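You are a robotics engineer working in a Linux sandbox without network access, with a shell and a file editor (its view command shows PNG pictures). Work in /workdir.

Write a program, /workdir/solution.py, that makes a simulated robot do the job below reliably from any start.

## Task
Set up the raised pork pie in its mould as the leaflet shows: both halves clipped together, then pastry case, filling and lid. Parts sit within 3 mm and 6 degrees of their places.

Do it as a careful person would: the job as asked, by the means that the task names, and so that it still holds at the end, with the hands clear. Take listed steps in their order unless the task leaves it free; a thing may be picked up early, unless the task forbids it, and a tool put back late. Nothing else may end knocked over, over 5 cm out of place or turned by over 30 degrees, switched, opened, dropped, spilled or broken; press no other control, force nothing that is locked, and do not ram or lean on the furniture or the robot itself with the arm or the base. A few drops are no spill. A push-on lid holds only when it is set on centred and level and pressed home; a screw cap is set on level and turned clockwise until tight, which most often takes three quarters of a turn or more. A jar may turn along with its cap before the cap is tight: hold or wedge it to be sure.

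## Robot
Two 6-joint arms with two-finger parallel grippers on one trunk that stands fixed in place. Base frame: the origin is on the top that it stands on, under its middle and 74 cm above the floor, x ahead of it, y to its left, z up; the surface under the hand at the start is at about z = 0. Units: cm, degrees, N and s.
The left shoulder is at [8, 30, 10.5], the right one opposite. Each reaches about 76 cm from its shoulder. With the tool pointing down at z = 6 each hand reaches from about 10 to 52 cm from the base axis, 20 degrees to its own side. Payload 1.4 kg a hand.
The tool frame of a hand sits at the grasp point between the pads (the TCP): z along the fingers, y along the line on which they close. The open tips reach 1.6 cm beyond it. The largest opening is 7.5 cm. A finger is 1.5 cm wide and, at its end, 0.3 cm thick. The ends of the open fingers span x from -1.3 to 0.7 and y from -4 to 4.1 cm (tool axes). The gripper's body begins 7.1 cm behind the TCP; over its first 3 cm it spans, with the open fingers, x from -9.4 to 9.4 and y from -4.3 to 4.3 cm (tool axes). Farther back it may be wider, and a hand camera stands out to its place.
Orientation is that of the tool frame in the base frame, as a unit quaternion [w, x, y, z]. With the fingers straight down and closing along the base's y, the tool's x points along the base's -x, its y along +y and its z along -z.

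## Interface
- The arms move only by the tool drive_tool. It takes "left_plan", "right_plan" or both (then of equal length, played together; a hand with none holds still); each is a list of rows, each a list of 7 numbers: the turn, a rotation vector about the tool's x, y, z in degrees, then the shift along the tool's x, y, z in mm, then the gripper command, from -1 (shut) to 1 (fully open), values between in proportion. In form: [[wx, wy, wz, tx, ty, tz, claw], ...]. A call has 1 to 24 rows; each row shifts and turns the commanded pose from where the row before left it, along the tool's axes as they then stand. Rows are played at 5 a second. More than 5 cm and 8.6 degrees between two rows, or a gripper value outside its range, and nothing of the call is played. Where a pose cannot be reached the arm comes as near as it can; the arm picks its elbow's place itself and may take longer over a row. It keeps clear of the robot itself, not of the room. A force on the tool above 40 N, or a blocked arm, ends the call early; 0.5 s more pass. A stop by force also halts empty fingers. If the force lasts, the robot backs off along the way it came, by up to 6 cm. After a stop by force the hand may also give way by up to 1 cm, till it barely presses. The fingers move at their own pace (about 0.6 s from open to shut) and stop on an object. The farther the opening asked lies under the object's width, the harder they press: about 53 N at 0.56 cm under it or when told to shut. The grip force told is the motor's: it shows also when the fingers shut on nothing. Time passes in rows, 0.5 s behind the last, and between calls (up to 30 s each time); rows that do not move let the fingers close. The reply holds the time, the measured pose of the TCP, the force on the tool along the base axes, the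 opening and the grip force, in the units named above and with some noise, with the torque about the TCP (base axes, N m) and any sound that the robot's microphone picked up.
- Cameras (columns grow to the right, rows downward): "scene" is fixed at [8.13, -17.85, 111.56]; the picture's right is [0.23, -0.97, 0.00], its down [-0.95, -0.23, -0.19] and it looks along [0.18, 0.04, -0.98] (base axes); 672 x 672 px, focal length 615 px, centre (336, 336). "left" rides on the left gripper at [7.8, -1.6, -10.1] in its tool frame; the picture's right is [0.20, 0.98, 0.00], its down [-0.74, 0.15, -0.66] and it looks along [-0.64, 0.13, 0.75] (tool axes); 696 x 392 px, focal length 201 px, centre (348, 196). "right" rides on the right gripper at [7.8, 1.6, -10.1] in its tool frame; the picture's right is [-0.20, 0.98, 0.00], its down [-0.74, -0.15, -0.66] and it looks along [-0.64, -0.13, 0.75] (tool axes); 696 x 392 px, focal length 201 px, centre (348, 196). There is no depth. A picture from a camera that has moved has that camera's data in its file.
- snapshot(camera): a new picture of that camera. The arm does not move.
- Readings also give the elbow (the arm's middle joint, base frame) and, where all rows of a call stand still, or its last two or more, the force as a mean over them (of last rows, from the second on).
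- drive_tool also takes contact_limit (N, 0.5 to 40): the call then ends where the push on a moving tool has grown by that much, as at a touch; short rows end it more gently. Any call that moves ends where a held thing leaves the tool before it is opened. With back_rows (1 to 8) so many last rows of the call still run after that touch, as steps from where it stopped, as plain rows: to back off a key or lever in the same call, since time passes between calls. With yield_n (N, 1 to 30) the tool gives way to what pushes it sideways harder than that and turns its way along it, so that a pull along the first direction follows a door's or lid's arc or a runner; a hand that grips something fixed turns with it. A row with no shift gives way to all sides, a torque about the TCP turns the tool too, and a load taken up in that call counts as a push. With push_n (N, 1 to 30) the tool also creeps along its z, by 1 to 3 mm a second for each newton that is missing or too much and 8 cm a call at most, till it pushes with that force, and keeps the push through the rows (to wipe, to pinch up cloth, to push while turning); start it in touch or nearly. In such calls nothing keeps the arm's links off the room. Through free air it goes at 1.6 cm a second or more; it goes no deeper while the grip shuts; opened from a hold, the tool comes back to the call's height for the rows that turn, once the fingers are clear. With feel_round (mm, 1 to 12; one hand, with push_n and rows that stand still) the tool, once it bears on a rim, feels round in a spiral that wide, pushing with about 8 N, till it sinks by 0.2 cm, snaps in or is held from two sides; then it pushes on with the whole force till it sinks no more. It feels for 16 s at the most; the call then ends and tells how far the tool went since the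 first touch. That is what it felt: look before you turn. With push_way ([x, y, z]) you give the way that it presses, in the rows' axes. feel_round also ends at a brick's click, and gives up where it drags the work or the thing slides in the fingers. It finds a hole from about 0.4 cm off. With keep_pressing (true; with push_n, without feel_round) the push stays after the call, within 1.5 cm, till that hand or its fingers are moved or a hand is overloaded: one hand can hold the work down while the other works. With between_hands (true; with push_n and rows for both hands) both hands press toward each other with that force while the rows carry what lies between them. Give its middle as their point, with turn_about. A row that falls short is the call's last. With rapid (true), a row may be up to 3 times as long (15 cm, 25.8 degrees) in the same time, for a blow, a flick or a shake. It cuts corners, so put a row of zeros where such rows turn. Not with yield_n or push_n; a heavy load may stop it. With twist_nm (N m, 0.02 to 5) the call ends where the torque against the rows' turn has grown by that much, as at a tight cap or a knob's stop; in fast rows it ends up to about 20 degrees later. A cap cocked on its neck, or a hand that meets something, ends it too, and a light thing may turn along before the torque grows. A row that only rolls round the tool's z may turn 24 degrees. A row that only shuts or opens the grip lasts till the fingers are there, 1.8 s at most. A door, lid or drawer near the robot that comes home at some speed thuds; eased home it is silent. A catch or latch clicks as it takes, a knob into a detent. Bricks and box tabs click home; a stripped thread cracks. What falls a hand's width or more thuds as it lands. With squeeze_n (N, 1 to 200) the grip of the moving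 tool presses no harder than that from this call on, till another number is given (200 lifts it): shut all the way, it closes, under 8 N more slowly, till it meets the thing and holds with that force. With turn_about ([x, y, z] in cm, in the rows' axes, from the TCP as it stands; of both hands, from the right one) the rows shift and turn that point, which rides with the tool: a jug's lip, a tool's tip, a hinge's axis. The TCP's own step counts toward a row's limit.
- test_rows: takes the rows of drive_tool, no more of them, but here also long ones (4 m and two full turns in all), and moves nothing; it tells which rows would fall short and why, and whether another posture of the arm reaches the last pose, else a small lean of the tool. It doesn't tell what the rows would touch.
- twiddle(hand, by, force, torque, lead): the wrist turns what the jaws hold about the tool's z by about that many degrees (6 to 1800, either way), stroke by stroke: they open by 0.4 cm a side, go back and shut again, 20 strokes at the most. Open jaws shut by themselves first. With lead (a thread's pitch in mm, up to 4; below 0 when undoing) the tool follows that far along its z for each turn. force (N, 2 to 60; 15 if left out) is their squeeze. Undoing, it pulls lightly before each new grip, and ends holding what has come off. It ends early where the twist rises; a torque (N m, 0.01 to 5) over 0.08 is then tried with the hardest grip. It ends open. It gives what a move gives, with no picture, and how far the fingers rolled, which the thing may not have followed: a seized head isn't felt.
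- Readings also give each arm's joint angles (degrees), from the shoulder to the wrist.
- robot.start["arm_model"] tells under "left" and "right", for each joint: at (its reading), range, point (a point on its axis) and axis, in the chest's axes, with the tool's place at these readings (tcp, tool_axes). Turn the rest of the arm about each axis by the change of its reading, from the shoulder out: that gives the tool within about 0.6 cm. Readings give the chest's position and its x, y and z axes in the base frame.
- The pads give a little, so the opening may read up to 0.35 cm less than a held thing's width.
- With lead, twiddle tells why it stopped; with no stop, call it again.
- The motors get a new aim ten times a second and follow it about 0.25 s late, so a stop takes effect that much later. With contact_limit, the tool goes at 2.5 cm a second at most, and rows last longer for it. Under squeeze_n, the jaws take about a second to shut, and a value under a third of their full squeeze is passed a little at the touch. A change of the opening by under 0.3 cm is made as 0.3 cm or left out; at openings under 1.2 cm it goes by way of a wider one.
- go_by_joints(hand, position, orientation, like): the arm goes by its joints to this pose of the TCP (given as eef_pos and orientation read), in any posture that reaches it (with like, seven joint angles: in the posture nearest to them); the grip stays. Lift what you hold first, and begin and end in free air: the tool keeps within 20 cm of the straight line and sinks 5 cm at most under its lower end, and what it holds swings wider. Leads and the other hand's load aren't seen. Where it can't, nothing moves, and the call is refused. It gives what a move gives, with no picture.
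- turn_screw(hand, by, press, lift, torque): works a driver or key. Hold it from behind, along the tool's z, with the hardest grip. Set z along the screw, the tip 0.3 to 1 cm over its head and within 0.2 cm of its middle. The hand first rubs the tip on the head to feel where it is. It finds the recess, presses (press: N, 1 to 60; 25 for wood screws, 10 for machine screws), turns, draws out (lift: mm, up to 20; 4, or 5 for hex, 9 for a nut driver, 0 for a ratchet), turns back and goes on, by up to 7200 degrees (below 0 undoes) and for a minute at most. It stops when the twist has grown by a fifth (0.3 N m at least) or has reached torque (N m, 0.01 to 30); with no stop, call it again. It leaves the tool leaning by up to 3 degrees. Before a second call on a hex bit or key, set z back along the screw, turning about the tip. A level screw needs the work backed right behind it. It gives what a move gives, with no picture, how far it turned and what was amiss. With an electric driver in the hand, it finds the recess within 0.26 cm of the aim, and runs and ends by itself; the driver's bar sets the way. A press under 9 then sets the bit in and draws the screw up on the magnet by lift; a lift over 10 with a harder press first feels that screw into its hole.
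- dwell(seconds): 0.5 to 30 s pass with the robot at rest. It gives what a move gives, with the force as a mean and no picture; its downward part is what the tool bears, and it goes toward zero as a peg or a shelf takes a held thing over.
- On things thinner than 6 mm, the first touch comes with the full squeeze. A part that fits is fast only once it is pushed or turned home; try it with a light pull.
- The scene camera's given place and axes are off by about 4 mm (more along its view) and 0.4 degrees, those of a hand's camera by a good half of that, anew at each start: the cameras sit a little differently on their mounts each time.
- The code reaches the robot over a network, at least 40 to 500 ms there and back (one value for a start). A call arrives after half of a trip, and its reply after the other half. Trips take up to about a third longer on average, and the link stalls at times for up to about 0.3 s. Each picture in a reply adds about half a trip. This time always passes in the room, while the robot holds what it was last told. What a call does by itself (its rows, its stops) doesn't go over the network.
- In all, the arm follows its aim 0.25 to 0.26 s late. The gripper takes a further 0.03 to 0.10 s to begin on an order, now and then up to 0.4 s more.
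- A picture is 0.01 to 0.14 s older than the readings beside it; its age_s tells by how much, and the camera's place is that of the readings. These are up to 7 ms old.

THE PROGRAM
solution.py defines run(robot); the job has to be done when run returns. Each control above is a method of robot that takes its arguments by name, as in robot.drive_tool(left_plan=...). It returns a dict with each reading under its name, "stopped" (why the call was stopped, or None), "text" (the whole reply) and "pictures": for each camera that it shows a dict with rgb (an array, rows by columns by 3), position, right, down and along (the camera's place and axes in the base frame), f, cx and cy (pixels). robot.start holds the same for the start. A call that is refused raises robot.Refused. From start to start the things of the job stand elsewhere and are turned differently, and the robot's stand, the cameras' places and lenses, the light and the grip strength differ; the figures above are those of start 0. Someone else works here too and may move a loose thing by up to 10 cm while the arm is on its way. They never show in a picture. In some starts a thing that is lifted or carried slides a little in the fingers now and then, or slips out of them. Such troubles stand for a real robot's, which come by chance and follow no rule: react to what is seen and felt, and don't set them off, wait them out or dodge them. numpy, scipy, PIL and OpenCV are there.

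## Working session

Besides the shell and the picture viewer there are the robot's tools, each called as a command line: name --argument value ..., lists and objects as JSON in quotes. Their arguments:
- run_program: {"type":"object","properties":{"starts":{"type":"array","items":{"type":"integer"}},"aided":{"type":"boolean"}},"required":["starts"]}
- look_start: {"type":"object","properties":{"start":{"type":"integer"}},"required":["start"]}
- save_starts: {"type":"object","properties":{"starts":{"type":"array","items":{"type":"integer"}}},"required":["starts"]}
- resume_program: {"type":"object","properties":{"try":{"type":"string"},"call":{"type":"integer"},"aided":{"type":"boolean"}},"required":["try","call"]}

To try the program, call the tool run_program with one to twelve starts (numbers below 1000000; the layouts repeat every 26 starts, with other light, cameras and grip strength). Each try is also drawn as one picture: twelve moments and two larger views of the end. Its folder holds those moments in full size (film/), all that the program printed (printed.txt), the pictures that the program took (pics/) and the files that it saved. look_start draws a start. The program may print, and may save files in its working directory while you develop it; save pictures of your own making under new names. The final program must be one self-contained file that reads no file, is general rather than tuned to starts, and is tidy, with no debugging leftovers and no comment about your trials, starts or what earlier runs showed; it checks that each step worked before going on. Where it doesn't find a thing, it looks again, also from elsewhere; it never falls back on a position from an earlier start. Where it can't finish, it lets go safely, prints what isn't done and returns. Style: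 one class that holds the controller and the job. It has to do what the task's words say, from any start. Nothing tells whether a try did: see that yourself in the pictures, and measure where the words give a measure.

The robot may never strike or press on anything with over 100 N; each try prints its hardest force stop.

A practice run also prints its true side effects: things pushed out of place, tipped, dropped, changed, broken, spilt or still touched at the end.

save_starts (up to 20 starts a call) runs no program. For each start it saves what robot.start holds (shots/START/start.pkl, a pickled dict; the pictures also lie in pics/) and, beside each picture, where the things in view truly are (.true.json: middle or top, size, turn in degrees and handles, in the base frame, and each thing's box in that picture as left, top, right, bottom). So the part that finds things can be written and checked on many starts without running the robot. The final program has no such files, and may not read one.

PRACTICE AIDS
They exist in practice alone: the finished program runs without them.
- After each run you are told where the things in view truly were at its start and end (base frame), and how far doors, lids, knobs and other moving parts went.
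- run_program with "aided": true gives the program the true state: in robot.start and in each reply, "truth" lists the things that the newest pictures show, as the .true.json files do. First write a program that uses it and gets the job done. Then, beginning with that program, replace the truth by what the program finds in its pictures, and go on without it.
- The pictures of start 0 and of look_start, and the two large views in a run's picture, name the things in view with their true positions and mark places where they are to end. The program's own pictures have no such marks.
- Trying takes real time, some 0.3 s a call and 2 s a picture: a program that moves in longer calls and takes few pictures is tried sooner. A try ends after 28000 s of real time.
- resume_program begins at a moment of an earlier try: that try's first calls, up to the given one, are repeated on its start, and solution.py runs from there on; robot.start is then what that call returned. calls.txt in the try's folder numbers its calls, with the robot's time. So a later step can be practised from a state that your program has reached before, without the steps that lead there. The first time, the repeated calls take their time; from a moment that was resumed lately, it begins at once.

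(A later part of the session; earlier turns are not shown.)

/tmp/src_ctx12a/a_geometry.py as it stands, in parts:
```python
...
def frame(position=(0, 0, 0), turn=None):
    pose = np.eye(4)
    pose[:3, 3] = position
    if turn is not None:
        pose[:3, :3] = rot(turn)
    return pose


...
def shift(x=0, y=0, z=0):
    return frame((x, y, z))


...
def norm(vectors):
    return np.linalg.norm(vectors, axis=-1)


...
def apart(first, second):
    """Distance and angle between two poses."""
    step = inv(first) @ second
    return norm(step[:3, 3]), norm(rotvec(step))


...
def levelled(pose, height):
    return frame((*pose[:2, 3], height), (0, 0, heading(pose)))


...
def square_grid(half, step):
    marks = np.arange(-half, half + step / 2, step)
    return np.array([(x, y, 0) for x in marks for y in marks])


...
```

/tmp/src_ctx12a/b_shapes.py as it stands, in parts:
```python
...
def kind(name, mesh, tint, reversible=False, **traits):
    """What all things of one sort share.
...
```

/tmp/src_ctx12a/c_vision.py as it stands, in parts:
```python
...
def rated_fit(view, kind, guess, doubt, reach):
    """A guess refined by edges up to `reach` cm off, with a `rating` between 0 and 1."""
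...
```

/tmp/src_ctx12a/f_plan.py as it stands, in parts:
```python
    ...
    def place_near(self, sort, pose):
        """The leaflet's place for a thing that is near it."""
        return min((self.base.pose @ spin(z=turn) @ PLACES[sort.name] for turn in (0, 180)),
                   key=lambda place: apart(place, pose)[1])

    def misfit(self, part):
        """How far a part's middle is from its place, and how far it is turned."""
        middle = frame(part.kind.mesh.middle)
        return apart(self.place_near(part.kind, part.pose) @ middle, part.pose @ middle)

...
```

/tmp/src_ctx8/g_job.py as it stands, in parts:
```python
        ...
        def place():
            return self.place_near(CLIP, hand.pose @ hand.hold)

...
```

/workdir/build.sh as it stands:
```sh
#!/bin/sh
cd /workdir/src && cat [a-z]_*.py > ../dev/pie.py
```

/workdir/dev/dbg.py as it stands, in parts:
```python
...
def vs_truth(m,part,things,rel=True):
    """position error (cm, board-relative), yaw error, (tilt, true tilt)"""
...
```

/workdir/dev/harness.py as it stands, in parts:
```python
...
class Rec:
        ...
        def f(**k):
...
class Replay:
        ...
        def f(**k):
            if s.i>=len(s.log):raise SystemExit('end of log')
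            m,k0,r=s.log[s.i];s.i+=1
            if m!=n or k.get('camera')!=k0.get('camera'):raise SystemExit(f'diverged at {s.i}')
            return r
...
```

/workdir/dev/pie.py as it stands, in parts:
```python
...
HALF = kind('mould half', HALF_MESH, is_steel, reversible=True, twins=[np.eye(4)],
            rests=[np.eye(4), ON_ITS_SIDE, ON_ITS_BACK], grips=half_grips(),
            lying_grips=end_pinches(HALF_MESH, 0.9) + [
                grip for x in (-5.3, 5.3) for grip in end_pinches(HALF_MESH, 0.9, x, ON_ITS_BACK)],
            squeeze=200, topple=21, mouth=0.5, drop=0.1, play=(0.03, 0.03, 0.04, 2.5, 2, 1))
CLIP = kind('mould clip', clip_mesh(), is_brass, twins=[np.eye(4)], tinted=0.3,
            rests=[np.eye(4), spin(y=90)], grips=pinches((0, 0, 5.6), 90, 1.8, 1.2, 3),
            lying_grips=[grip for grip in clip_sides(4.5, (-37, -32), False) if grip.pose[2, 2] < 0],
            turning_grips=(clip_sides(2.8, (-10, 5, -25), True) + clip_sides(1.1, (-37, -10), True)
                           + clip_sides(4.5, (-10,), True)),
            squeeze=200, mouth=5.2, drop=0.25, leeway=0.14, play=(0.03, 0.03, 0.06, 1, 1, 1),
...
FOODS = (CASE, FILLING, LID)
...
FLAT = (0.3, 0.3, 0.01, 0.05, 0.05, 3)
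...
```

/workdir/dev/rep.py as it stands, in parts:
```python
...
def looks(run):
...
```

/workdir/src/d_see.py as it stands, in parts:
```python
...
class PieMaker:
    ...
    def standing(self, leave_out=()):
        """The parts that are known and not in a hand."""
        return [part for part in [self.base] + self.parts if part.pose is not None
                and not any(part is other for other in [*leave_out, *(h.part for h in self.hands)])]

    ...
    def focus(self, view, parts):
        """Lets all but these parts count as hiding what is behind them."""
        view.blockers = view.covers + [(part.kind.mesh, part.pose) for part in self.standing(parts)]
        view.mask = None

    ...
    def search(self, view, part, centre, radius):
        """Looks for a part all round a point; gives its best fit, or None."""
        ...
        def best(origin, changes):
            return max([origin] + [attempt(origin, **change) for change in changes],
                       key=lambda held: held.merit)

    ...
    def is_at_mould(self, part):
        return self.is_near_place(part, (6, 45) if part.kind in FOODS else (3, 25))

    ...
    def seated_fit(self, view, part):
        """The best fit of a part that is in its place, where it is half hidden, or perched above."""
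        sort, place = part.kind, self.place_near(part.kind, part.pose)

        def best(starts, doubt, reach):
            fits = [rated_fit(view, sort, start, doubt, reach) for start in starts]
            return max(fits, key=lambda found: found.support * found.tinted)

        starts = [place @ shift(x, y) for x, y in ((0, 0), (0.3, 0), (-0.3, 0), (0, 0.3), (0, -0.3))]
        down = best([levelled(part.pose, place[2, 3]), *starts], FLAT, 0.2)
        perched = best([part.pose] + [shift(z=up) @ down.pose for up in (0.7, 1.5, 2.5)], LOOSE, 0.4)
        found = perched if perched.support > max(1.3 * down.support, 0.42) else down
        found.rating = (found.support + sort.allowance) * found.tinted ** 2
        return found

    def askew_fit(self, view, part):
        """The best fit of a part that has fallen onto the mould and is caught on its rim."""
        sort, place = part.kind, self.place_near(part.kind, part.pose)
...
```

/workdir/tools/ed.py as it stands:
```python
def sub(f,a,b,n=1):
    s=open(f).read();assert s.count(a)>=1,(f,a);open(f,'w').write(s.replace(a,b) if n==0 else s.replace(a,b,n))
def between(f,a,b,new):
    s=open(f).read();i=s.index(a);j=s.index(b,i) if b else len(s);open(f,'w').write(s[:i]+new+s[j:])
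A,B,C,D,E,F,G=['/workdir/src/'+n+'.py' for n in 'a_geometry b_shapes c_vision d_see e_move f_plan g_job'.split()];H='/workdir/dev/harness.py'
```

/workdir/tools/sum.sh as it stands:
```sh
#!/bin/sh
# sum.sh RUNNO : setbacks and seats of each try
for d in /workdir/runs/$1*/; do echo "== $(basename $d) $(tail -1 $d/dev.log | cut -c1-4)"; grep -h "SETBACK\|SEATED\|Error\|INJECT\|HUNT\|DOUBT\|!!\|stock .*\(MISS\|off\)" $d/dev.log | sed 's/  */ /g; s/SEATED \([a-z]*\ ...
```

```bash
cd /workdir; ls runs | tr '\n' ' ' | cut -c1-3000; echo; for k in half clip; do echo $k; cat runs/03[3-9]*/dev.log runs/040*/dev.log | grep "unmoved $k\|moved $k" | sed 's/.* s\(0\.[0-9]\).*/\1/' | sort | uniq -c | tr '\n' ' '; echo; done; cat dev/rep.py; cat dev/dbg.py
```

```text
002_start1 004_start0 005_start0 006_start1 006_start4 006_start6 007_start1 008_start1 009_start27 010_start14 010_start4 011_start4 012_start4 013_start30 014_start4 015_start4 016_start4 017_start4 018_start4 018_start40 019_start4 020_start12 020_start14 020_start4 021_start14 022_start0 022_start24 022_start8 023_start16 023_start2 023_start21 024_start1 024_start16 024_start2 024_start21 026_start1 026_start10 026_start2 026_start3 027_start2 028_start10 028_start3 028_start5 029_start11 029_start7 030_start13 030_start15 030_start9 031_start113 031_start119 031_start121 031_start122 031_start123 031_start124 032_start104 032_start105 032_start106 032_start126 032_start127 032_start129 033_start104 034_start104 035_start104 036_start104 037_start104 038_start104 039_start104 040_start106 040_start108 040_start111 040_start115 040_start125 040_start129 

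half
      7 0.2       7 0.3       7 0.4      23 0.5      15 0.6       3 0.7 
clip
      6 0.0       4 0.4       6 0.5      12 0.6       7 0.7 
"""replay helper: world(run) -> iterate looks with a PieMaker set to the recorded state"""
import sys,pickle,glob
from dbg import *
class Fake:
    def __init__(s,st):s.start=st
KK={k.name.split()[1]:k for k in(BASE,HALF,CLIP,CASE,FILLING,LID)}
def looks(run):
    d=glob.glob(f'/workdir/runs/{run}')+glob.glob(f'/workdir/runs/{run}*');d=d[0];st,calls=pickle.load(open(d+'/calls.pkl','rb'));m=PieMaker(Fake(st))
    for s in pickle.load(open(d+'/states.pkl','rb')):
        r=calls[s['call']-1][2]
        if s['side'] not in r.get('pictures',{}):continue
        h=[h for h in m.hands if h.side==s['side']][0];m.board=s['board'];todo=list(s['parts'])
        for o in m.hands:o.part=None
        for p in [m.base]+m.parts:
            e=next((e for e in todo if e[0]==p.kind.name.split()[1]),None);p.pose,p.placed=None,False
            if e:p.pose,p.placed=e[1:];todo=[x for x in todo if x is not e]
        h.pose,h.width,h.mount=s['tool'],s['width'],inv(s['tool'])@s['cam'];h.read=joints_for(h.arm,h.pose);h.offset=np.zeros(6)
        v=view_of(r['pictures'][s['side']],m.gains[s['side']]);v.pose=s['cam'];v.covers=v.blockers=[]
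        v.riders=[(a,inv(h.mount)@b) for a,b in m.hand_covers(h)]
        if s['held']:
            k=KK[s['held'][0]];h.part=next(p for p in m.parts if p.kind is k and p.pose is None);h.hold=inv(h.pose)@s['held'][1];h.grasp=s['grasp'];h.mesh=k.mesh;h.sunk=h.bumped=False
        yield s['call'],m,h,v,r.get('truth'),s
from pie import *
from PIL import Image
np.set_printoptions(precision=2,suppress=True,linewidth=200)
def draw(v,items,sc=2,box=None,text=''):
    im=cv2.resize(np.clip(v.image,0,255).astype(np.uint8),None,fx=sc,fy=sc,interpolation=cv2.INTER_CUBIC)
    for m,T,*col in items:
        P,D=outline(v,m,T,2.5);P=apply(T,P);P=P[in_sight(v,P,[(a,b) for a,b,*_ in items if b is not T])]
        for q in (pixels_of(v,apply(inv(v.pose),P))+.5)*sc-.5:
            cv2.circle(im,(int(round(q[0]*16)),int(round(q[1]*16))),10 if sc<4 else 18,col[0] if col else (0,255,0),-1,cv2.LINE_AA,4)
    if box is not None: im=np.ascontiguousarray(im[int(box[1]*sc):int(box[3]*sc),int(box[0]*sc):int(box[2]*sc)])
    if text:cv2.putText(im,text,(4,18),0,.6,(0,0,0),4);cv2.putText(im,text,(4,18),0,.6,(255,255,0),1)
    return im
def sheet(ims,cols,out):
    H=max(i.shape[0] for i in ims);W=max(i.shape[1] for i in ims)
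    S=np.zeros((H*((len(ims)+cols-1)//cols),W*cols,3),np.uint8)
    for k,i in enumerate(ims):S[k//cols*H:k//cols*H+i.shape[0],k%cols*W:k%cols*W+i.shape[1]]=i
    Image.fromarray(S).save(out)
def vs_truth(m,part,things,rel=True):
    """position error (cm, board-relative), yaw error, (tilt, true tilt)"""
    b=[t for t in things if 'board' in t['name']]
    A=frame((*b[0]['centre'][:2],0),(0,0,b[0]['yaw']))@inv(m.board) if b else np.eye(4)
    b=[t for t in things if 'base' in t['name']]
    if rel and b and part.kind is not BASE and m.base.pose is not None and norm((part.pose-m.base.pose)[:2,3])<9:
        A=frame((*b[0]['centre'][:2],1.5),(0,0,b[0]['yaw']))@inv(m.base.pose)
    P=A@part.pose;mid=part.kind.mesh.middle.copy()
    if part.kind is LID:mid[2]=1.4
    c=apply(P,mid);ts=[t for t in things if t['name']==part.kind.name]
    if not ts:return None
    t=min(ts,key=lambda t:norm(c-t['centre']));per=360 if part.kind in(HALF,CLIP) and t['tilt']<60 else 180
    return c-t['centre'],(heading(P)-t['yaw']+per/2)%per-per/2,(round(tilt(P)),t['tilt'])
def true_on_base(T):
    b=[t for t in T or [] if t['name']=='mould base']
    if not b:return ''
    B=inv(frame((*b[0]['centre'][:2],1.5),(0,0,b[0]['yaw'])));out=[]
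    for t in T:
        n=t['name'].split()[1];c=apply(B,t['centre'])
        if n in('base','prep') or abs(c[0])>8 or abs(c[1])>4.5:continue
        want={'half':(0,1.65,2.9),'clip':(6.15,0,3.1),'case':(0,0,3.5),'filling':(0,0,3.25),'lid':(0,0,7.0)}[n]
        d=c-np.array(want)*(np.sign(c[0]) or 1,np.sign(c[1]) or 1,1)
        out.append('%s(%.2g %.2g %.1f %d/%d)'%(n[:3],*d.round(2)+0.,(t['yaw']-b[0]['yaw']+90)%180-90,t['tilt']))
    return ' '.join(out)cat: 'runs/03[3-9]*/dev.log': No such file or directory
cat: 'runs/03[3-9]*/dev.log': No such file or directory
```

```bash
cd /workdir; grep -H "moved half s0\.[0-3]\|moved clip s0\.[0-3]" runs/03[12]*/dev.log runs/040*/dev.log | sed 's/  */ /g; s/runs.//; s/.dev.log//' | cut -c1-150
```

```text
031_start113:177 unmoved clip s0.00 [5.99 -0.01 0.30|0.0 -0.0 0.7]
031_start121:190 unmoved half s0.36 [-0.02 -0.00 0.30|-0.0 0.0 179.6]
031_start122:263 unmoved clip s0.00 [6.07 -0.04 0.30|0.0 0.0 -0.9]
031_start122:451 unmoved half s0.39 [-0.07 0.14 0.32|0.1 0.1 1.9]
031_start124:183 unmoved clip s0.00 [-5.97 -0.01 0.30|0.0 -0.0 179.5]
032_start104:145 unmoved clip s0.00 [6.10 -0.07 0.30|0.1 -0.1 -0.2]
032_start105:238 unmoved clip s0.00 [6.05 -0.01 0.30|-0.0 0.0 -1.0]
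032_start106:159 unmoved clip s0.00 [5.97 0.03 0.30|0.1 -0.1 -2.0]
032_start126:141 unmoved clip s0.00 [6.16 0.06 0.30|0.0 0.0 -4.0]
032_start127:226 unmoved half s0.39 [0.14 0.14 0.30|0.2 -0.1 -0.5]
032_start129:160 unmoved clip s0.00 [6.13 -0.19 0.30|-0.0 0.0 -1.1]
040_start106:230 unmoved clip s0.00 [6.07 -0.02 0.30|0.0 0.0 -1.2]
040_start108:149 unmoved clip s0.00 [-6.10 -0.02 0.30|0.0 0.0 177.6]
040_start111:258 unmoved half s0.37 [0.01 0.37 0.30|0.0 -0.0 1.1]
040_start115:216 unmoved clip s0.00 [6.16 -0.03 0.30|0.0 0.0 -0.8]
040_start125:138 unmoved half s0.24 [0.07 -0.33 0.30|-0.0 -0.0 -179.1]
040_start125:180 unmoved half s0.23 [0.07 -0.33 0.30|-0.0 -0.0 -179.1]
040_start125:422 unmoved half s0.33 [0.04 0.01 0.30|0.0 0.0 179.4]
040_start125:455 unmoved half s0.25 [-0.08 0.05 0.30|-0.0 0.0 -179.5]
040_start125:455 unmoved clip s0.00 [6.35 -0.04 0.30|0.0 0.0 -4.1]
040_start125:485 unmoved half s0.30 [-0.07 0.10 0.30|-0.0 0.0 -179.4]
040_start125:485 unmoved clip s0.00 [6.35 -0.04 0.30|0.0 0.0 -4.1]
040_start125:530 unmoved half s0.25 [-0.07 0.10 0.30|-0.0 0.0 -179.4]
040_start125:591 unmoved half s0.23 [-0.09 0.15 0.30|-0.0 0.0 -179.8]
040_start125:591 unmoved half s0.35 [-0.04 0.04 0.30|0.1 0.1 0.2]
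040_start125:625 unmoved half s0.22 [-0.09 0.15 0.30|-0.0 0.0 -179.8]
040_start125:625 unmoved half s0.34 [-0.04 0.04 0.30|0.1 0.1 0.2]
040_start125:647 unmoved half s0.26 [-0.09 0.15 0.30|-0.0 0.0 -179.8]
040_start125:647 unmoved half s0.35 [-0.04 0.04 0.30|0.1 0.1 0.2]
040_start129:137 unmoved clip s0.00 [6.17 -0.14 0.30|0.0 0.0 -2.7]
040_start129:361 unmoved half s0.39 [-0.11 0.09 0.30|-0.0 -0.0 0.2]
```

```bash
cd /workdir; W=210 tools/sum.sh 040_start125; W=210 tools/sum.sh 040_start111
```

```text
== 040_start125 650 
 43 half s.53 .14 .3 [-.07 -.11 .30|-.1 -.2 179.8] T (0 .05 0 -1/0)
119 SEATED half False s.45 .62 2.7 [.19 -.02 .80|2.6 .4 .7] T (.5 -.25 .3 2/3) (.1 -.35 0 2/0)
126 SEATED half False s.45 .67 3.9 [.46 -.10 .63|3.4 .8 1.8] T (.5 -.25 .3 2/3) (.1 -.35 0 2/0)
138 SEATED half False s.47 .27 3.5 [.13 .03 .31|.1 1.1 -3.3] T (.2 .05 0 -5/0) (-.2 -1.1 0 -12/0)
145 half s.42 .31 3.1 [.22 .02 .30|.2 0 -3.1] T (.2 .05 0 -5/0) (-.2 -1.1 0 -12/0)
180 clip s.60 .20 4.1 [6.35 -.04 .30|0 0 -4.1] T (.15 -.1 0 -1/0)
285 SETBACK the mould clip sticks on its way down
297 stock half off [ 1. -1. .] 10 (0, 0)
301 SEATED half False s.25 .26 1.2 [-.19 .20 .30|0 0 -178.8] T (.1 -.05 0 -2/0) (-.1 -1.1 0 -10/0)
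317 SETBACK the hand cannot be lined up
321 stock half off [ 1. -1. .] 11 (0, 0)
324 SEATED half False s.26 .29 1.5 [.05 -.29 .30|0 0 178.5] T (.1 -.05 0 -2/0) (-.2 -1.1 0 -10/0)
340 SETBACK the hand cannot be lined up
344 stock half off [ 1. -1. .] 9 (0, 0)
347 half s.23 .05 .9 [.03 .05 .30|0 0 179.1] T (.07 .05 0 -1/0) (-.15 -.95 0 -10/0)
353 half s.49 .27 .7 [.25 -.03 .30|0 0 -.7] T (.07 .05 0 -1/0) (-.15 -.95 0 -10/0)
422 SEATED clip False s.38 .35 .5 [-6.50 .01 .30|0 0 179.5] T (.15 .11 0 -1/0) (-.95 -.02 0 1/0)
428 SEATED clip False s.38 .34 2.4 [-6.49 .03 .30|.2 -.1 177.6] T (.15 .11 0 -1/0) (-.95 -.02 0 1/0)
455 SEATED clip False s.27 .39 1.2 [-6.21 .38 .30|0 0 178.8] T (.15 .11 0 -1/0) (-.46 .48 0 -3/0)
461 SEATED clip False s.44 .45 2.9 [-6.33 .41 .30|.2 -.1 177.1] T (.15 .11 0 -1/0) (-.46 .48 0 -3/0)
485 SEATED clip False s.42 .32 1.7 [-6.47 -.00 .30|0 0 178.3] T (.15 .11 0 -1/0) (-.05 -.01 0 0/0)
492 clip s.63 .14 1.8 [-6.27 -.06 .30|0 0 -178.2] T (.15 .11 0 -1/0) (-.05 -.01 0 0/0)
530 case s.60 .15 1.0 [.14 -.04 .70|.2 -.1 179.0] T (.1 0 0 0/0)
591 filling s.33 .39 .1 [-.39 -.02 1.20|0 0 -179.9] T (-.2 0 .1 0/0)
625 SEATED lid False s.36 .22 .1 [-.22 -.03 5.60|0 0 .1] T (-.3 -.01 .1 0/0)
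631 SEATED lid False s.43 .31 .4 [-.30 -.08 5.60|0 0 -.4] T (-.3 -.01 .1 0/0)
647 lid s.38 .04 .1 [.04 -.01 5.60|0 0 .1] TRUE hal(-.03 -.05 0 0/0) hal(-.16 -.85 0 -7/0) cli(.15 .01 0 -1/0) cli(-.05 -.11 0 0/0) cas(-.1 -.1 0 -1/0) fil(-.3 -.01 .1 0/0) lid(.1 -.1 .1 0/0)
== 040_start111 
 38 SETBACK the hand cannot be lined up
 96 half s.60 .14 .7 [-.01 -.14 .30|0 0 -179.3] T (.1 .05 0 1/0)
112 SETBACK the mould half has slipped out
158 SEATED half False s.46 .27 .3 [.12 .25 .30|0 0 .3] T (-.1 .25 0 5/0) (.1 -.05 0 3/0)
165 half s.43 .13 2.5 [.06 .14 .30|.2 .1 2.5] T (-.1 .25 0 5/0) (.1 -.05 0 3/0)
183 SETBACK the mould clip has slipped out
189 stock clip off [ . 1. -.] -173 (0, 0)
240 DOUBT moved half s.60 [.10 -.37 .30|0 0 178.6]
240 SEATED clip False s.45 .26 1.5 [6.09 -.25 .30|0 0 1.5] T (.35 .6 0 11/0)
243 stock clip off [-1. 1. -.] -9 (0, 0)
247 SEATED half False s.48 .44 1.3 [.15 -.42 .30|.2 -.3 178.7] T (0 .15 0 3/0) (.1 -.35 0 -1/0)
258 half s.50 .14 1.2 [.01 -.13 .30|0 0 -178.8] T (-.1 .35 0 6/0) (0 -.15 0 2/0)
263 stock clip off [-2. 1. -.] 10 (0, 0)
267 SEATED clip False s.27 .33 2.4 [6.15 .33 .30|0 0 2.4] T (.35 1.1 0 -8/0)
283 SETBACK the hand cannot be lined up
288 stock clip off [-1. 1. -.] 8 (0, 0)
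314 stock clip off [-1. 1. -.] 8 (0, 0)
329 SETBACK the mould clip has slipped out
334 stock clip off [-1. 1. -.] 8 (0, 0) clip off [ . 1. -.] -79 (90, 90)
359 stock clip off [-1. 1. -.] 8 (0, 0) clip off [-1. -1. 2.] -17 (0, 90)
377 SETBACK the mould clip has slipped out
382 stock clip off [-1. 1. -.] 8 (0, 0) clip off [-1. -1. 2.] 0 (0, 90)
386 SEATED clip False s.23 .37 2.3 [6.10 .37 .30|.2 .2 2.3] T (.25 1 0 -6/0)
393 SETBACK the fingers missed the mould clip
 if s.setbacks>=s.cfg.get('max',7):raise RuntimeError('too many setbacks')
RuntimeError: too many setbacks
```

```bash
cd /workdir; PYTHONPATH=tools python3 - <<'EOF'
from ed import *
sub(D,"""        starts = [place @ shift(x, y) for x, y in ((0, 0), (0.3, 0), (-0.3, 0), (0, 0.3), (0, -0.3))]
        down = best([levelled(part.pose, place[2, 3]), *starts], FLAT, 0.2)
""","""        starts = [place @ shift(x, y) for x, y in ((0, 0), (0.3, 0), (-0.3, 0), (0, 0.3), (0, -0.3))]
        down = best([levelled(part.pose, place[2, 3]), *starts], FLAT, 0.2)
        if sort not in FOODS and down.support < 0.55 and down.shown > 0.1:
            outward = (0, 0.5, 0) if sort is HALF else (0.5, 0, 0)
            starts = [place @ frame(aside + outward, (0, 0, yaw)) for aside in square_grid(1, 0.5)
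                      for yaw in (-12, -6, 0, 6, 12)]
            astray = best(starts, FLAT, 0.2)
            down = astray if astray.support > 1.12 * down.support else down
""")
EOF
./build.sh; cat > dev/t_seat.py <<'EOF'
"""seated_fit vs truth on recorded inspect looks"""
import sys,re,time,glob
from rep import *
for d in sorted(sum([glob.glob('../runs/'+a+'*') for a in sys.argv[1:]],[])):
    run=d.split('/')[-1];ins={int(l.split()[0]) for l in open(d+'/dev.log') if ' inspect ' in l}
    for call,m,h,v,T,s in looks(run):
        if call not in ins or not T:continue
        for p in m.standing():
            if p.kind in(HALF,CLIP) and m.is_at_mould(p) and norm((h.pose-m.base.pose)[:2,3])<12:
                m.focus(v,[p]);t=time.time();f=m.seated_fit(v,p);t=time.time()-t
                e=vs_truth(m,Record(kind=p.kind,pose=f.pose),T);e0=vs_truth(m,p,T)
                if e and f.shown>.1:print(run[4:],call,p.kind.name[6:],'s%.2f sh%.1f'%(f.support,f.shown),'err %.2f %.1f'%(norm(e[0]),e[1]),'before %.2f %.1f'%(norm(e0[0]),e0[1]),'mis %.2f %.1f'%m.misfit(Record(kind=p.kind,pose=f.pose)),'%.1fs'%t,'BAD' if norm(e[0])>.3 or abs(e[1])>4 else '',flush=True)
EOF
cd dev; export OMP_NUM_THREADS=1; (python3 t_seat.py 040 > /tmp/seat1.txt &  python3 t_seat.py 031 032 > /tmp/seat2.txt; wait); wc -l /tmp/seat?.txt; grep -h BAD /tmp/seat?.txt; grep -h "start125\|start111" /tmp/seat1.txt | grep -v BAD | awk '$9>0.3'
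```

```text
  176 /tmp/seat1.txt
  282 /tmp/seat2.txt
  458 total
start108 191 half s0.43 sh0.3 err 2.46 1.6 before 0.15 1.0 mis 2.46 1.7 0.0s BAD
start111 158 half s0.46 sh0.9 err 0.21 -4.7 before 0.64 -3.5 mis 0.27 0.3 1.2s BAD
start111 258 half s0.37 sh0.7 err 0.08 -4.9 before 0.26 -6.1 mis 0.37 1.1 1.2s BAD
start111 267 half s0.39 sh0.7 err 0.36 -5.1 before 0.08 -4.9 mis 0.36 0.9 1.1s BAD
start111 386 half s0.46 sh0.7 err 0.32 -1.9 before 0.38 -3.8 mis 0.28 3.1 1.1s BAD
start115 245 half s0.67 sh0.1 err 0.84 0.1 before 0.11 -1.1 mis 0.94 1.1 1.2s BAD
start115 305 half s0.52 sh0.2 err 0.36 -0.3 before 0.10 -1.1 mis 0.40 0.7 1.2s BAD
start125 119 half s0.40 sh0.7 err 0.33 -4.2 before 0.58 -1.6 mis 0.58 2.2 1.1s BAD
start125 145 half s0.49 sh0.7 err 0.43 0.7 before 0.87 12.9 mis 1.11 11.3 1.1s BAD
start125 324 half s0.36 sh0.9 err 0.35 -2.1 before 1.25 11.2 mis 0.98 12.1 1.2s BAD
start125 422 clip s0.68 sh0.2 err 0.34 1.1 before 0.16 -3.1 mis 0.47 0.1 0.1s BAD
start125 428 half s0.59 sh0.4 err 0.35 -5.7 before 0.97 7.4 mis 1.10 13.7 0.9s BAD
start125 428 clip s0.38 sh0.6 err 0.62 -3.4 before 0.60 -1.5 mis 0.34 2.4 0.8s BAD
start125 485 half s0.55 sh0.4 err 0.33 -4.4 before 0.86 7.6 mis 0.97 11.4 1.0s BAD
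start125 530 half s0.39 sh0.3 err 1.00 7.2 before 0.86 7.6 mis 0.23 0.2 1.1s BAD
start129 297 half s0.50 sh0.5 err 0.32 2.8 before 0.14 2.3 mis 0.30 1.8 1.2s BAD
start129 297 half s0.63 sh0.3 err 0.66 3.9 before 0.13 0.6 mis 0.66 3.9 1.2s BAD
start129 297 clip s0.59 sh0.3 err 0.74 -6.0 before 0.18 -2.6 mis 0.65 7.0 0.9s BAD
start113 108 half s0.52 sh0.3 err 0.40 5.4 before 0.16 -1.8 mis 0.30 6.4 1.0s BAD
start113 354 half s0.53 sh0.4 err 0.39 -1.2 before 0.10 -0.6 mis 0.40 1.2 1.1s BAD
start119 364 half s0.50 sh0.3 err 0.30 -1.0 before 0.26 -1.1 mis 0.22 1.0 1.1s BAD
start121 190 half s0.45 sh0.5 err 0.39 -6.2 before 0.11 2.0 mis 0.29 5.2 1.1s BAD
start121 230 clip s0.65 sh0.3 err 1.41 -12.7 before 0.05 -1.3 mis 1.55 12.7 0.8s BAD
start122 263 half s0.61 sh0.4 err 0.38 -5.9 before 0.07 -1.3 mis 0.48 5.9 1.0s BAD
start123 237 half s0.50 sh0.3 err 0.39 -1.8 before 0.12 0.6 mis 0.41 1.8 1.1s BAD
start123 237 clip s0.60 sh0.1 err 0.33 -0.1 before 0.06 -0.0 mis 0.48 0.1 0.1s BAD
start124 221 half s0.63 sh0.2 err 1.04 1.4 before 0.11 1.9 mis 0.94 0.4 1.2s BAD
start126 141 half s0.55 sh0.4 err 0.48 -6.0 before 0.24 1.3 mis 0.58 6.0 1.0s BAD
start127 388 half s0.47 sh0.4 err 0.55 6.0 before 0.06 -1.8 mis 0.41 5.0 1.4s BAD
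start129 160 half s0.54 sh0.4 err 0.29 -4.3 before 0.06 -0.7 mis 0.28 5.3 1.0s BAD
start111 96 half s0.60 sh0.9 err 0.21 -0.3 before 0.42 -1.1 mis 0.14 0.7 0.1s 
start111 158 half s0.58 sh0.7 err 0.16 -0.5 before 0.17 -0.4 mis 0.24 2.5 0.1s 
start111 165 half s0.46 sh0.9 err 0.13 -0.6 before 0.14 -0.0 mis 0.24 2.4 1.2s 
start111 165 half s0.43 sh0.9 err 0.16 -2.5 before 0.21 -4.7 mis 0.13 2.5 1.2s 
start111 192 half s0.68 sh1.0 err 0.07 -0.1 before 0.14 -0.0 mis 0.16 2.9 0.1s 
start111 192 half s0.66 sh0.7 err 0.10 -1.9 before 0.16 -2.5 mis 0.32 3.1 0.1s 
start111 240 half s0.57 sh0.4 err 0.03 -0.0 before 0.22 3.9 mis 0.38 1.0 0.1s 
start111 240 half s0.74 sh0.4 err 0.15 -2.8 before 0.08 -1.5 mis 0.24 0.2 0.1s 
start111 240 clip s0.58 sh0.5 err 0.25 -3.7 before 0.84 -12.3 mis 0.74 7.3 0.8s 
start111 247 half s0.48 sh0.8 err 0.08 -0.3 before 0.04 -0.4 mis 0.44 1.3 1.2s 
start111 247 half s0.45 sh0.6 err 0.18 -1.1 before 0.15 -2.8 mis 0.12 1.9 1.1s 
start111 247 clip s0.63 sh0.8 err 0.10 0.6 before 0.94 -9.5 mis 0.60 11.6 0.9s 
start111 258 half s0.50 sh0.5 err 0.05 -0.8 before 0.03 -1.0 mis 0.14 1.2 1.1s 
start111 258 clip s0.59 sh0.9 err 0.03 -3.7 before 1.41 9.5 mis 1.17 11.7 0.9s 
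start111 267 half s0.49 sh0.7 err 0.04 -0.3 before 0.05 -0.8 mis 0.15 1.7 1.1s 
start111 267 clip s0.55 sh0.8 err 0.11 -2.6 before 1.41 9.5 mis 1.17 10.6 0.8s 
start111 386 half s0.46 sh0.7 err 0.04 -0.1 before 0.03 -0.3 mis 0.18 1.9 1.1s 
start111 386 clip s0.57 sh1.0 err 0.12 -0.1 before 0.72 8.4 mis 1.00 6.1 0.8s 
start125 43 half s0.53 sh0.9 err 0.18 0.8 before 0.14 1.4 mis 0.14 0.3 1.2s 
start125 119 half s0.50 sh0.6 err 0.18 -0.7 before 0.28 -1.7 mis 0.48 1.3 1.1s 
start125 126 half s0.37 sh0.9 err 0.10 -0.7 before 0.04 -1.7 mis 0.44 1.3 1.1s 
start125 126 half s0.45 sh1.0 err 0.14 -0.1 before 0.43 -1.3 mis 0.67 3.9 1.1s 
start125 138 half s0.51 sh0.9 err 0.14 0.1 before 0.87 12.9 mis 1.18 11.9 1.2s 
start125 138 half s0.47 sh0.9 err 0.08 1.7 before 0.14 3.8 mis 0.27 3.5 1.2s 
start125 145 half s0.42 sh0.9 err 0.11 1.9 before 0.08 1.7 mis 0.31 3.1 1.1s 
start125 180 half s0.34 sh0.8 err 0.13 3.3 before 0.87 12.9 mis 1.22 8.7 1.0s 
start125 180 half s0.48 sh0.5 err 0.26 -0.2 before 0.18 0.4 mis 0.44 4.2 1.0s 
start125 180 clip s0.60 sh1.0 err 0.07 -3.1 before 0.18 0.5 mis 0.20 4.1 0.1s 
start125 301 half s0.40 sh1.0 err 0.17 -2.1 before 0.75 10.7 mis 1.05 12.1 1.2s 
start125 301 half s0.48 sh0.7 err 0.20 1.0 before 0.25 -3.3 mis 0.31 1.0 1.1s 
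start125 301 clip s0.67 sh1.0 err 0.17 -1.6 before 0.07 -3.1 mis 0.04 2.6 0.1s 
start125 324 half s0.45 sh0.7 err 0.14 0.6 before 0.25 -3.3 mis 0.25 1.4 1.1s 
start125 324 clip s0.51 sh0.8 err 0.06 0.5 before 0.07 -2.1 mis 0.12 1.5 0.8s 
start125 347 half s0.39 sh1.0 err 0.07 -1.0 before 0.68 8.5 mis 1.02 11.0 1.1s 
start125 347 half s0.42 sh0.6 err 0.14 0.5 before 0.28 -4.3 mis 0.20 0.5 1.1s 
start125 347 clip s0.59 sh0.8 err 0.07 0.4 before 0.07 -3.1 mis 0.13 0.6 0.1s 
start125 353 half s0.43 sh1.0 err 0.16 -0.6 before 1.01 9.1 mis 1.08 10.6 1.1s 
start125 353 half s0.49 sh0.7 err 0.22 0.3 before 0.28 -4.3 mis 0.27 0.7 1.1s 
start125 353 clip s0.53 sh1.0 err 0.03 1.3 before 0.07 -3.1 mis 0.14 0.3 0.8s 
start125 422 half s0.50 sh0.5 err 0.23 -3.4 before 0.97 7.4 mis 0.98 11.4 1.0s 
start125 422 half s0.58 sh0.4 err 0.03 -1.5 before 0.24 -2.2 mis 0.07 0.5 0.1s 
start125 422 clip s0.57 sh1.0 err 0.07 -2.4 before 0.96 -0.5 mis 0.92 1.4 0.8s 
start125 428 half s0.48 sh0.4 err 0.14 -0.8 before 0.06 -1.3 mis 0.06 0.2 0.9s 
start125 455 half s0.38 sh0.5 err 0.30 -3.7 before 0.73 10.5 mis 1.00 13.7 1.0s 
start125 455 half s0.59 sh0.5 err 0.12 1.5 before 0.19 3.2 mis 0.23 1.5 0.1s 
start125 455 clip s0.44 sh0.5 err 0.02 -2.4 before 0.72 3.1 mis 0.67 5.4 0.8s 
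start125 461 half s0.46 sh0.5 err 0.12 1.2 before 0.73 10.5 mis 0.63 8.8 0.9s 
start125 461 half s0.62 sh0.5 err 0.13 1.5 before 0.12 1.5 mis 0.24 1.5 0.1s 
start125 461 clip s0.59 sh0.4 err 0.05 -2.9 before 0.42 1.8 mis 0.62 5.9 0.8s 
start125 485 half s0.54 sh0.4 err 0.06 -0.2 before 0.13 -1.7 mis 0.04 0.2 1.0s 
start125 485 clip s0.42 sh0.5 err 0.27 -1.7 before 0.38 0.2 mis 0.32 1.7 0.8s 
start125 492 half s0.57 sh0.7 err 0.13 0.0 before 0.86 7.6 mis 0.87 7.0 1.1s 
start125 492 half s0.56 sh0.5 err 0.04 0.5 before 0.06 -0.3 mis 0.04 0.5 0.1s 
start125 492 clip s0.58 sh0.4 err 0.08 0.9 before 0.16 -3.1 mis 0.11 0.1 0.1s 
start125 492 clip s0.63 sh1.0 err 0.09 1.8 before 0.27 -1.7 mis 0.14 1.8 0.1s 
start125 530 half s0.47 sh0.3 err 0.18 1.8 before 0.05 0.1 mis 0.12 1.8 1.1s 
start125 530 clip s0.57 sh0.7 err 0.12 0.2 before 0.16 -3.1 mis 0.07 0.8 0.1s 
start125 530 clip s0.60 sh0.3 err 0.12 -1.4 before 0.09 1.8 mis 0.07 1.4 0.1s 
start125 591 half s0.44 sh0.6 err 0.15 1.0 before 0.90 7.2 mis 0.92 6.0 1.1s 
start125 591 half s0.35 sh0.3 err 0.02 0.2 before 0.05 0.2 mis 0.05 0.2 1.2s 
start125 591 clip s0.59 sh0.6 err 0.17 0.6 before 0.12 0.2 mis 0.04 0.4 0.1s 
start125 591 clip s0.69 sh0.3 err 0.08 -0.9 before 0.12 -1.3 mis 0.09 0.9 0.1s 
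start125 625 half s0.52 sh0.8 err 0.10 0.4 before 0.90 7.2 mis 0.86 6.6 1.3s 
start125 625 clip s0.43 sh0.7 err 0.17 0.5 before 0.17 0.6 mis 0.14 0.5 0.9s 
start125 625 clip s0.48 sh0.6 err 0.17 0.8 before 0.08 -0.9 mis 0.14 0.8 0.9s 
start125 631 half s0.50 sh0.8 err 0.21 1.4 before 0.90 7.2 mis 0.98 5.6 1.3s 
start125 631 clip s0.42 sh0.8 err 0.16 0.4 before 0.17 0.5 mis 0.15 0.6 0.8s 
start125 631 clip s0.50 sh0.7 err 0.04 -0.4 before 0.13 -0.7 mis 0.05 0.4 0.9s 
start125 647 half s0.53 sh0.8 err 0.03 0.7 before 1.00 7.2 mis 0.89 6.3 1.4s 
start125 647 clip s0.45 sh0.8 err 0.07 0.7 before 0.07 0.5 mis 0.11 0.3 0.9s 
start125 647 clip s0.45 sh0.7 err 0.08 -2.6 before 0.10 -0.7 mis 0.07 2.6 0.9s 
```

```bash
cd /workdir/dev; cat > t_seat2.py <<'EOF'
import sys,re,time,glob
from rep import *
for d in sorted(sum([glob.glob('../runs/'+a+'*') for a in sys.argv[1:]],[])):
    run=d.split('/')[-1];ins={int(l.split()[0]) for l in open(d+'/dev.log') if ' inspect ' in l}
    for call,m,h,v,T,s in looks(run):
        if call not in ins or not T:continue
        for p in m.standing():
            if p.kind in(HALF,CLIP) and m.is_at_mould(p) and norm((h.pose-m.base.pose)[:2,3])<12:
                m.focus(v,[p]);sort=p.kind;place=m.place_near(sort,p.pose)
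                best=lambda st:max([rated_fit(v,sort,q,FLAT,.2) for q in st],key=lambda f:f.support*f.tinted)
                a=best([levelled(p.pose,place[2,3])]+[place @ shift(x, y) for x, y in ((0, 0), (0.3, 0), (-0.3, 0), (0, 0.3), (0, -0.3))])
                if a.shown<.25 or a.support>.55:continue
                outward = (0, 0.5, 0) if sort is HALF else (0.5, 0, 0)
                b=best([place @ frame(aside + outward, (0, 0, yaw)) for aside in square_grid(1, 0.5) for yaw in (-12, -6, 0, 6, 12)])
                ea,eb=[vs_truth(m,Record(kind=sort,pose=f.pose),T) for f in(a,b)]
                if ea:print(run[4:],call,sort.name[6:],*['%.2f'%x for x in(a.support,a.shown,b.support,b.shown,norm(ea[0]),ea[1],norm(eb[0]),eb[1],*apart(a.pose,b.pose))],flush=True)
EOF
export OMP_NUM_THREADS=1; (python3 t_seat2.py 040 > /tmp/seat1.txt &  python3 t_seat2.py 031 032 > /tmp/seat2.txt; wait); cat /tmp/seat?.txt | awk '{ca=$8+sqrt($9*$9)/15; cb=$10+sqrt($11*$11)/15; if (($12>.25||$13>3) && $6>1.05*$4) printf "%.2f %s %s\n", $6/$4, (cb<ca-.1?"GOOD":cb>ca+.1?"bad ":"same"), $0}' | sort -n
```

```text
1.05 GOOD start111 267 half 0.39 0.71 0.41 0.94 0.36 -5.12 0.11 -0.14 0.59 4.98
1.06 bad  start104 108 clip 0.53 1.00 0.56 1.00 0.03 -0.23 0.10 -5.62 0.07 5.39
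1.06 bad  start105 176 half 0.47 0.45 0.50 0.52 0.12 1.10 0.42 -3.95 0.33 5.05
1.06 bad  start105 182 half 0.53 0.68 0.56 0.75 0.11 0.17 0.30 -3.49 0.27 3.66
1.06 bad  start108 255 half 0.54 0.37 0.57 0.44 0.16 -0.14 0.09 5.20 0.19 5.34
1.07 bad  start106 159 clip 0.54 0.46 0.58 0.37 0.13 -1.62 0.09 -5.77 0.03 4.15
1.07 bad  start122 239 half 0.54 0.46 0.58 0.34 0.08 1.35 0.40 -4.36 0.18 5.72
1.07 bad  start126 104 half 0.45 0.43 0.48 0.44 0.22 1.29 0.44 5.63 0.10 4.34
1.07 bad  start127 226 half 0.40 0.47 0.43 0.46 0.14 0.36 0.57 -3.47 0.36 3.83
1.07 bad  start129 105 clip 0.55 1.00 0.59 1.00 0.09 -1.70 0.11 -4.93 0.04 3.23
1.08 bad  start106 263 half 0.53 0.35 0.57 0.18 0.18 1.15 0.98 5.20 0.78 4.05
1.08 bad  start108 240 half 0.53 0.33 0.57 0.44 0.14 1.09 0.32 5.67 0.09 4.57
1.08 bad  start119 138 half 0.53 0.37 0.57 0.32 0.10 -0.06 0.30 6.29 0.21 6.35
1.08 bad  start122 263 clip 0.49 0.44 0.53 0.43 0.04 -0.66 0.04 -5.90 0.07 5.24
1.09 bad  start125 126 half 0.34 1.00 0.37 0.81 0.54 -0.87 1.05 10.23 0.30 11.10
1.09 bad  start125 353 clip 0.53 1.00 0.58 0.43 0.03 1.29 1.39 1.81 1.41 0.53
1.10 bad  start113 108 half 0.51 0.47 0.56 0.40 0.06 -0.29 0.47 -5.77 0.28 5.48
1.10 bad  start127 226 half 0.40 0.50 0.44 0.54 0.01 -0.20 0.26 -4.74 0.13 4.55
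1.11 bad  start123 124 half 0.47 0.37 0.52 0.33 0.21 -1.27 0.24 4.26 0.29 5.54
1.11 bad  start125 428 clip 0.38 0.56 0.42 0.66 0.62 -3.39 0.22 -13.87 0.71 10.48
1.12 bad  start126 141 half 0.49 0.41 0.55 0.36 0.11 -0.55 0.48 -6.01 0.22 5.45
1.12 bad  start127 388 half 0.42 0.74 0.47 0.37 0.05 -1.94 0.55 5.97 0.62 7.91
1.14 bad  start123 237 half 0.44 0.42 0.50 0.33 0.07 1.86 0.39 -1.80 0.30 3.66
1.15 bad  start122 263 half 0.53 0.41 0.61 0.40 0.16 0.66 0.38 -5.91 0.35 6.57
1.16 GOOD start119 138 clip 0.51 0.40 0.59 0.45 0.24 0.86 0.03 -0.09 0.27 0.95
1.17 bad  start129 160 half 0.46 0.48 0.54 0.40 0.07 0.95 0.29 -4.29 0.08 5.24
1.18 bad  start129 297 clip 0.50 0.40 0.59 0.29 0.19 -3.73 0.74 -6.00 0.59 2.27
1.19 GOOD start125 631 half 0.42 0.26 0.50 0.79 1.17 6.55 0.21 1.45 1.39 5.11
1.22 bad  start121 190 half 0.37 0.55 0.45 0.53 0.11 0.99 0.39 -6.21 0.28 7.20
1.24 bad  start113 108 half 0.42 0.39 0.52 0.33 0.11 0.40 0.40 5.36 0.15 4.96
1.24 bad  start115 245 half 0.54 0.31 0.67 0.13 0.09 -0.86 0.84 0.08 0.90 0.94
1.24 bad  start124 221 half 0.51 0.41 0.63 0.17 0.20 1.58 1.04 1.39 0.94 0.19
1.25 bad  start121 230 clip 0.52 0.76 0.65 0.30 0.04 -1.32 1.41 -12.66 1.39 11.34
1.25 same start125 119 half 0.32 0.67 0.40 0.71 0.45 -2.06 0.33 -4.21 0.33 2.16
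1.29 GOOD start111 240 clip 0.45 0.54 0.58 0.48 0.94 -9.54 0.25 -3.68 0.96 5.86
1.35 GOOD start125 461 half 0.34 0.34 0.46 0.48 0.89 10.89 0.12 1.19 0.80 9.70
1.36 GOOD start125 180 half 0.25 0.71 0.34 0.77 0.97 11.04 0.13 3.25 0.99 7.79
1.38 GOOD start125 145 half 0.24 0.75 0.33 0.75 0.93 11.84 0.25 0.98 0.91 10.86
1.38 GOOD start125 324 half 0.26 0.80 0.36 0.88 0.78 8.49 0.35 -2.13 0.84 10.62
1.41 GOOD start125 455 half 0.27 0.48 0.38 0.48 0.38 9.86 0.30 -3.69 0.64 13.55
1.42 bad  start119 287 half 0.52 0.30 0.74 0.08 0.36 -0.25 0.86 1.54 1.11 1.79
1.50 GOOD start125 138 half 0.26 0.85 0.39 0.92 0.91 12.15 0.12 0.83 0.90 11.32
1.50 GOOD start125 422 clip 0.38 1.00 0.57 1.00 0.60 -1.47 0.07 -2.41 0.57 0.94
1.53 bad  start127 348 clip 0.45 0.67 0.69 0.06 0.20 -0.28 1.64 -0.26 1.83 0.02
1.55 GOOD start125 428 half 0.38 0.41 0.59 0.41 1.00 8.46 0.35 -5.70 1.12 14.16
1.59 GOOD start125 353 half 0.27 0.66 0.43 0.96 1.02 9.97 0.16 -0.58 1.07 10.55
1.60 GOOD start125 301 half 0.25 0.70 0.40 1.00 1.25 11.16 0.17 -2.07 1.28 13.23
1.61 GOOD start125 422 half 0.31 0.52 0.50 0.50 0.93 8.17 0.23 -3.40 0.95 11.57
1.62 GOOD start111 247 clip 0.39 1.00 0.63 0.85 0.79 -11.87 0.10 0.57 0.70 12.44
1.63 GOOD start125 455 clip 0.27 0.49 0.44 0.48 0.42 1.79 0.02 -2.37 0.42 4.16
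1.63 GOOD start125 492 half 0.35 0.74 0.57 0.69 0.50 8.71 0.13 0.01 0.59 8.69
1.66 bad  start129 297 half 0.38 0.38 0.63 0.25 0.34 0.06 0.66 3.90 0.88 3.83
1.70 GOOD start125 347 half 0.23 0.72 0.39 1.00 1.01 9.08 0.07 -1.00 1.07 10.08
1.83 GOOD start125 485 half 0.30 0.37 0.55 0.39 0.94 8.88 0.33 -4.43 1.06 13.32
1.91 GOOD start125 591 half 0.23 0.37 0.44 0.59 0.95 7.45 0.15 1.03 1.01 6.42
2.04 GOOD start111 267 clip 0.27 1.00 0.55 0.83 0.85 10.41 0.11 -2.62 0.87 13.02
2.21 GOOD start125 647 half 0.24 0.68 0.53 0.81 0.65 8.04 0.03 0.72 0.63 7.32
2.36 GOOD start111 258 clip 0.25 1.00 0.59 0.87 0.93 9.95 0.03 -3.71 0.95 13.67
2.48 GOOD start111 386 clip 0.23 1.00 0.57 1.00 0.70 8.30 0.12 -0.09 0.69 8.39
2.48 GOOD start125 625 half 0.21 0.65 0.52 0.82 0.87 7.73 0.10 0.42 0.87 7.32
```

```bash
cd /workdir; python3 - <<'EOF'
import re,glob
for d in sorted(glob.glob('runs/03[12]*')+glob.glob('runs/040*')):
    L=open(d+'/dev.log').read().split('\n')
    for i,l in enumerate(L):
        if re.search(r'nudge J2 (0\.[6-9]|[12]\.)',l) and re.search(r'nudge J2 -0\.[1-5]',L[i+1]) and 'nudge' in L[i+2] and 'held' in L[i+3] and 'held' in L[i-1]:
            g=lambda s:re.search(r'at (\[.*?\])( e\(.*?\))?',s).group(0)[3:]
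            print(d[5:],l.split()[0],g(L[i-1]),re.search(r'J2 \S+',l).group(0),g(L[i+3]))
EOF
```

```text
031_start113 30 [0.07 -0.67 0.75|-0.7 2.8 179.7] e(-0.0 0.1 0.1 1 2/2) J2 1.18(-0.56) [-0.12 0.00 0.58|-0.3 -0.0 -179.8] e(-0.0 0.1 0.1 1 0/0)
031_start113 61 [-0.24 0.64 0.89|2.0 0.3 -1.0] e(-0.0 0.2 0.1 -0 2/1) J2 1.30(-0.78) [-0.21 -0.12 0.78|-0.6 0.4 -1.3] e(-0.0 0.2 0.2 -1 1/1)
031_start119 46 [-0.08 0.59 0.84|2.4 0.9 -0.1] e(-0.1 0.1 0.1 -0 3/1) J2 1.30(-0.75) [-0.06 -0.02 0.67|-0.4 0.8 -0.4] e(-0.0 0.1 0.2 -0 1/1)
031_start119 79 [-0.05 -0.60 0.80|-0.0 2.4 179.6] e(-0.1 0.1 -0.1 1 2/2) J2 1.30(-0.45) [-0.04 -0.12 0.34|0.8 1.1 179.5] e(-0.0 0.0 -0.0 1 1/1)
031_start121 32 [-0.04 0.71 0.74|1.5 0.6 0.3] e(-0.0 0.1 0.1 -1 2/1) J2 0.91(-0.47) [0.02 -0.09 0.97|-0.5 0.2 0.1] e(-0.0 0.2 0.2 0 1/1)
031_start122 35 [0.18 0.70 0.89|2.0 -0.3 0.0] e(-0.0 -0.2 0.1 1 2/2) J2 1.45(-0.88) [0.14 0.04 0.58|0.2 -0.2 0.1] e(-0.0 -0.2 0.1 0 0/0)
031_start122 82 [-0.17 -0.71 0.89|-0.3 2.9 178.8] e(0.0 -0.1 -0.2 -0 2/1) J2 1.19(-0.57) [0.01 -0.03 0.39|-0.1 1.3 179.5] e(-0.0 0.0 -0.1 1 1/0)
031_start123 34 [-0.02 0.58 0.90|1.5 0.4 -0.3] e(-0.0 0.1 0.0 -0 2/1) J2 1.32(-0.55) [-0.04 0.09 0.81|0.3 0.4 0.1] e(0.0 0.1 0.0 0 1/1)
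031_start123 75 [-0.09 -0.78 0.73|0.5 -3.5 -178.6] e(-0.1 0.2 -0.1 1 2/2) J2 1.20(-0.26) [0.01 -0.04 0.42|1.5 2.2 -179.6] e(-0.0 0.0 -0.0 0 2/1)
032_start104 65 [-0.01 0.72 0.83|1.3 -1.0 0.7] e(0.0 -0.2 0.1 1 2/2) J2 1.66(-0.77) [0.20 0.23 0.75|0.3 -2.0 1.3] e(-0.0 -0.3 0.1 0 2/2)
032_start105 28 [-0.12 0.76 0.92|1.4 0.3 -0.5] e(0.0 0.1 0.1 -0 1/1) J2 1.33(-0.54) [0.00 0.04 0.72|-0.6 0.2 0.1] e(0.0 0.1 0.1 -1 1/1)
032_start105 62 [-0.11 -0.65 0.84|0.5 -2.3 -179.3] e(-0.0 0.1 0.1 1 2/1) J2 1.32(-0.65) [-0.15 -0.01 0.51|-0.0 0.1 -179.7] e(-0.1 0.1 0.1 1 0/0)
032_start106 29 [-0.07 0.67 0.79|1.5 0.1 0.3] e(0.0 -0.0 -0.1 0 1/0) J2 1.92(-0.41) [-0.04 0.03 0.57|-0.5 0.4 0.1] e(0.0 0.0 -0.0 0 1/1)
032_start126 28 [0.17 0.66 0.84|1.0 0.2 0.4] e(-0.0 -0.2 0.2 0 1/1) J2 1.61(-0.67) [0.08 0.16 0.54|-0.3 0.5 -0.3] e(0.0 -0.1 0.1 1 1/0)
032_start126 64 [-0.00 -0.62 0.94|-0.2 -2.2 -179.6] e(-0.0 -0.0 -0.0 0 1/1) J2 2.12(-0.53) [-0.04 -0.04 0.33|0.2 -1.8 -179.9] e(-0.0 -0.1 -0.0 0 1/1)
032_start127 40 [-0.04 0.66 0.79|1.0 0.7 -0.5] e(-0.0 0.2 0.1 -1 1/1) J2 0.95(-0.59) [-0.01 0.17 0.57|-1.0 0.5 -1.3] e(-0.1 0.2 0.1 -1 1/1)
040_start106 138 [0.00 0.61 0.86|0.9 -0.3 -0.7] e(0.0 0.1 -0.0 -1 1/1) J2 2.07(-0.39) [-0.03 0.05 0.50|-1.0 -0.3 -0.7] e(0.0 0.1 -0.0 -1 1/1)
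040_start108 28 [0.01 -0.77 0.77|-0.3 -2.0 -179.8] e(0.0 0.1 0.0 0 1/1) J2 1.80(-0.69) [0.04 -0.31 0.52|-0.4 -1.2 -179.8] e(-0.0 0.1 0.0 0 1/1)
040_start108 61 [-0.03 0.72 0.86|1.3 0.3 -0.2] e(0.0 0.1 -0.0 -1 1/1) J2 1.69(-0.56) [-0.23 -0.06 0.60|-1.5 1.0 -0.1] e(0.1 0.1 0.1 -1 2/1)
040_start111 85 [-0.07 -0.90 0.56|-0.7 2.3 179.5] e(-0.5 0.2 0.2 -2 2/3) J2 0.88(-0.95) [0.03 -0.25 0.82|-1.7 -0.0 179.3] e(-0.4 0.2 0.2 -3 1/2)
040_start111 149 [-0.02 0.63 0.86|1.4 -0.2 1.6] e(-0.5 0.2 0.3 -5 1/3) J2 1.27(-1.09) [0.10 0.00 0.86|0.4 -0.4 3.1] e(-0.5 0.1 0.4 -3 1/1)
040_start125 32 [0.00 -0.64 0.88|-0.3 1.7 179.9] e(-0.0 0.1 0.1 1 1/1) J2 1.13(-0.53) [-0.04 -0.14 0.52|-0.3 0.2 -179.8] e(-0.1 0.1 0.1 1 0/1)
040_start125 110 [0.02 0.63 0.82|2.7 0.4 0.2] e(0.1 0.3 -0.0 -1 3/1) J2 1.03(-1.05) [0.13 0.06 0.97|0.7 -0.6 0.0] e(-0.0 0.3 -0.0 -1 1/1)
040_start129 30 [-0.07 0.54 0.73|1.6 -0.0 -0.1] e(0.0 -0.0 -0.1 -0 2/1) J2 1.76(-0.38) [0.07 0.00 0.40|-0.3 -0.7 -0.3] e(-0.0 -0.0 -0.1 1 1/1)
```

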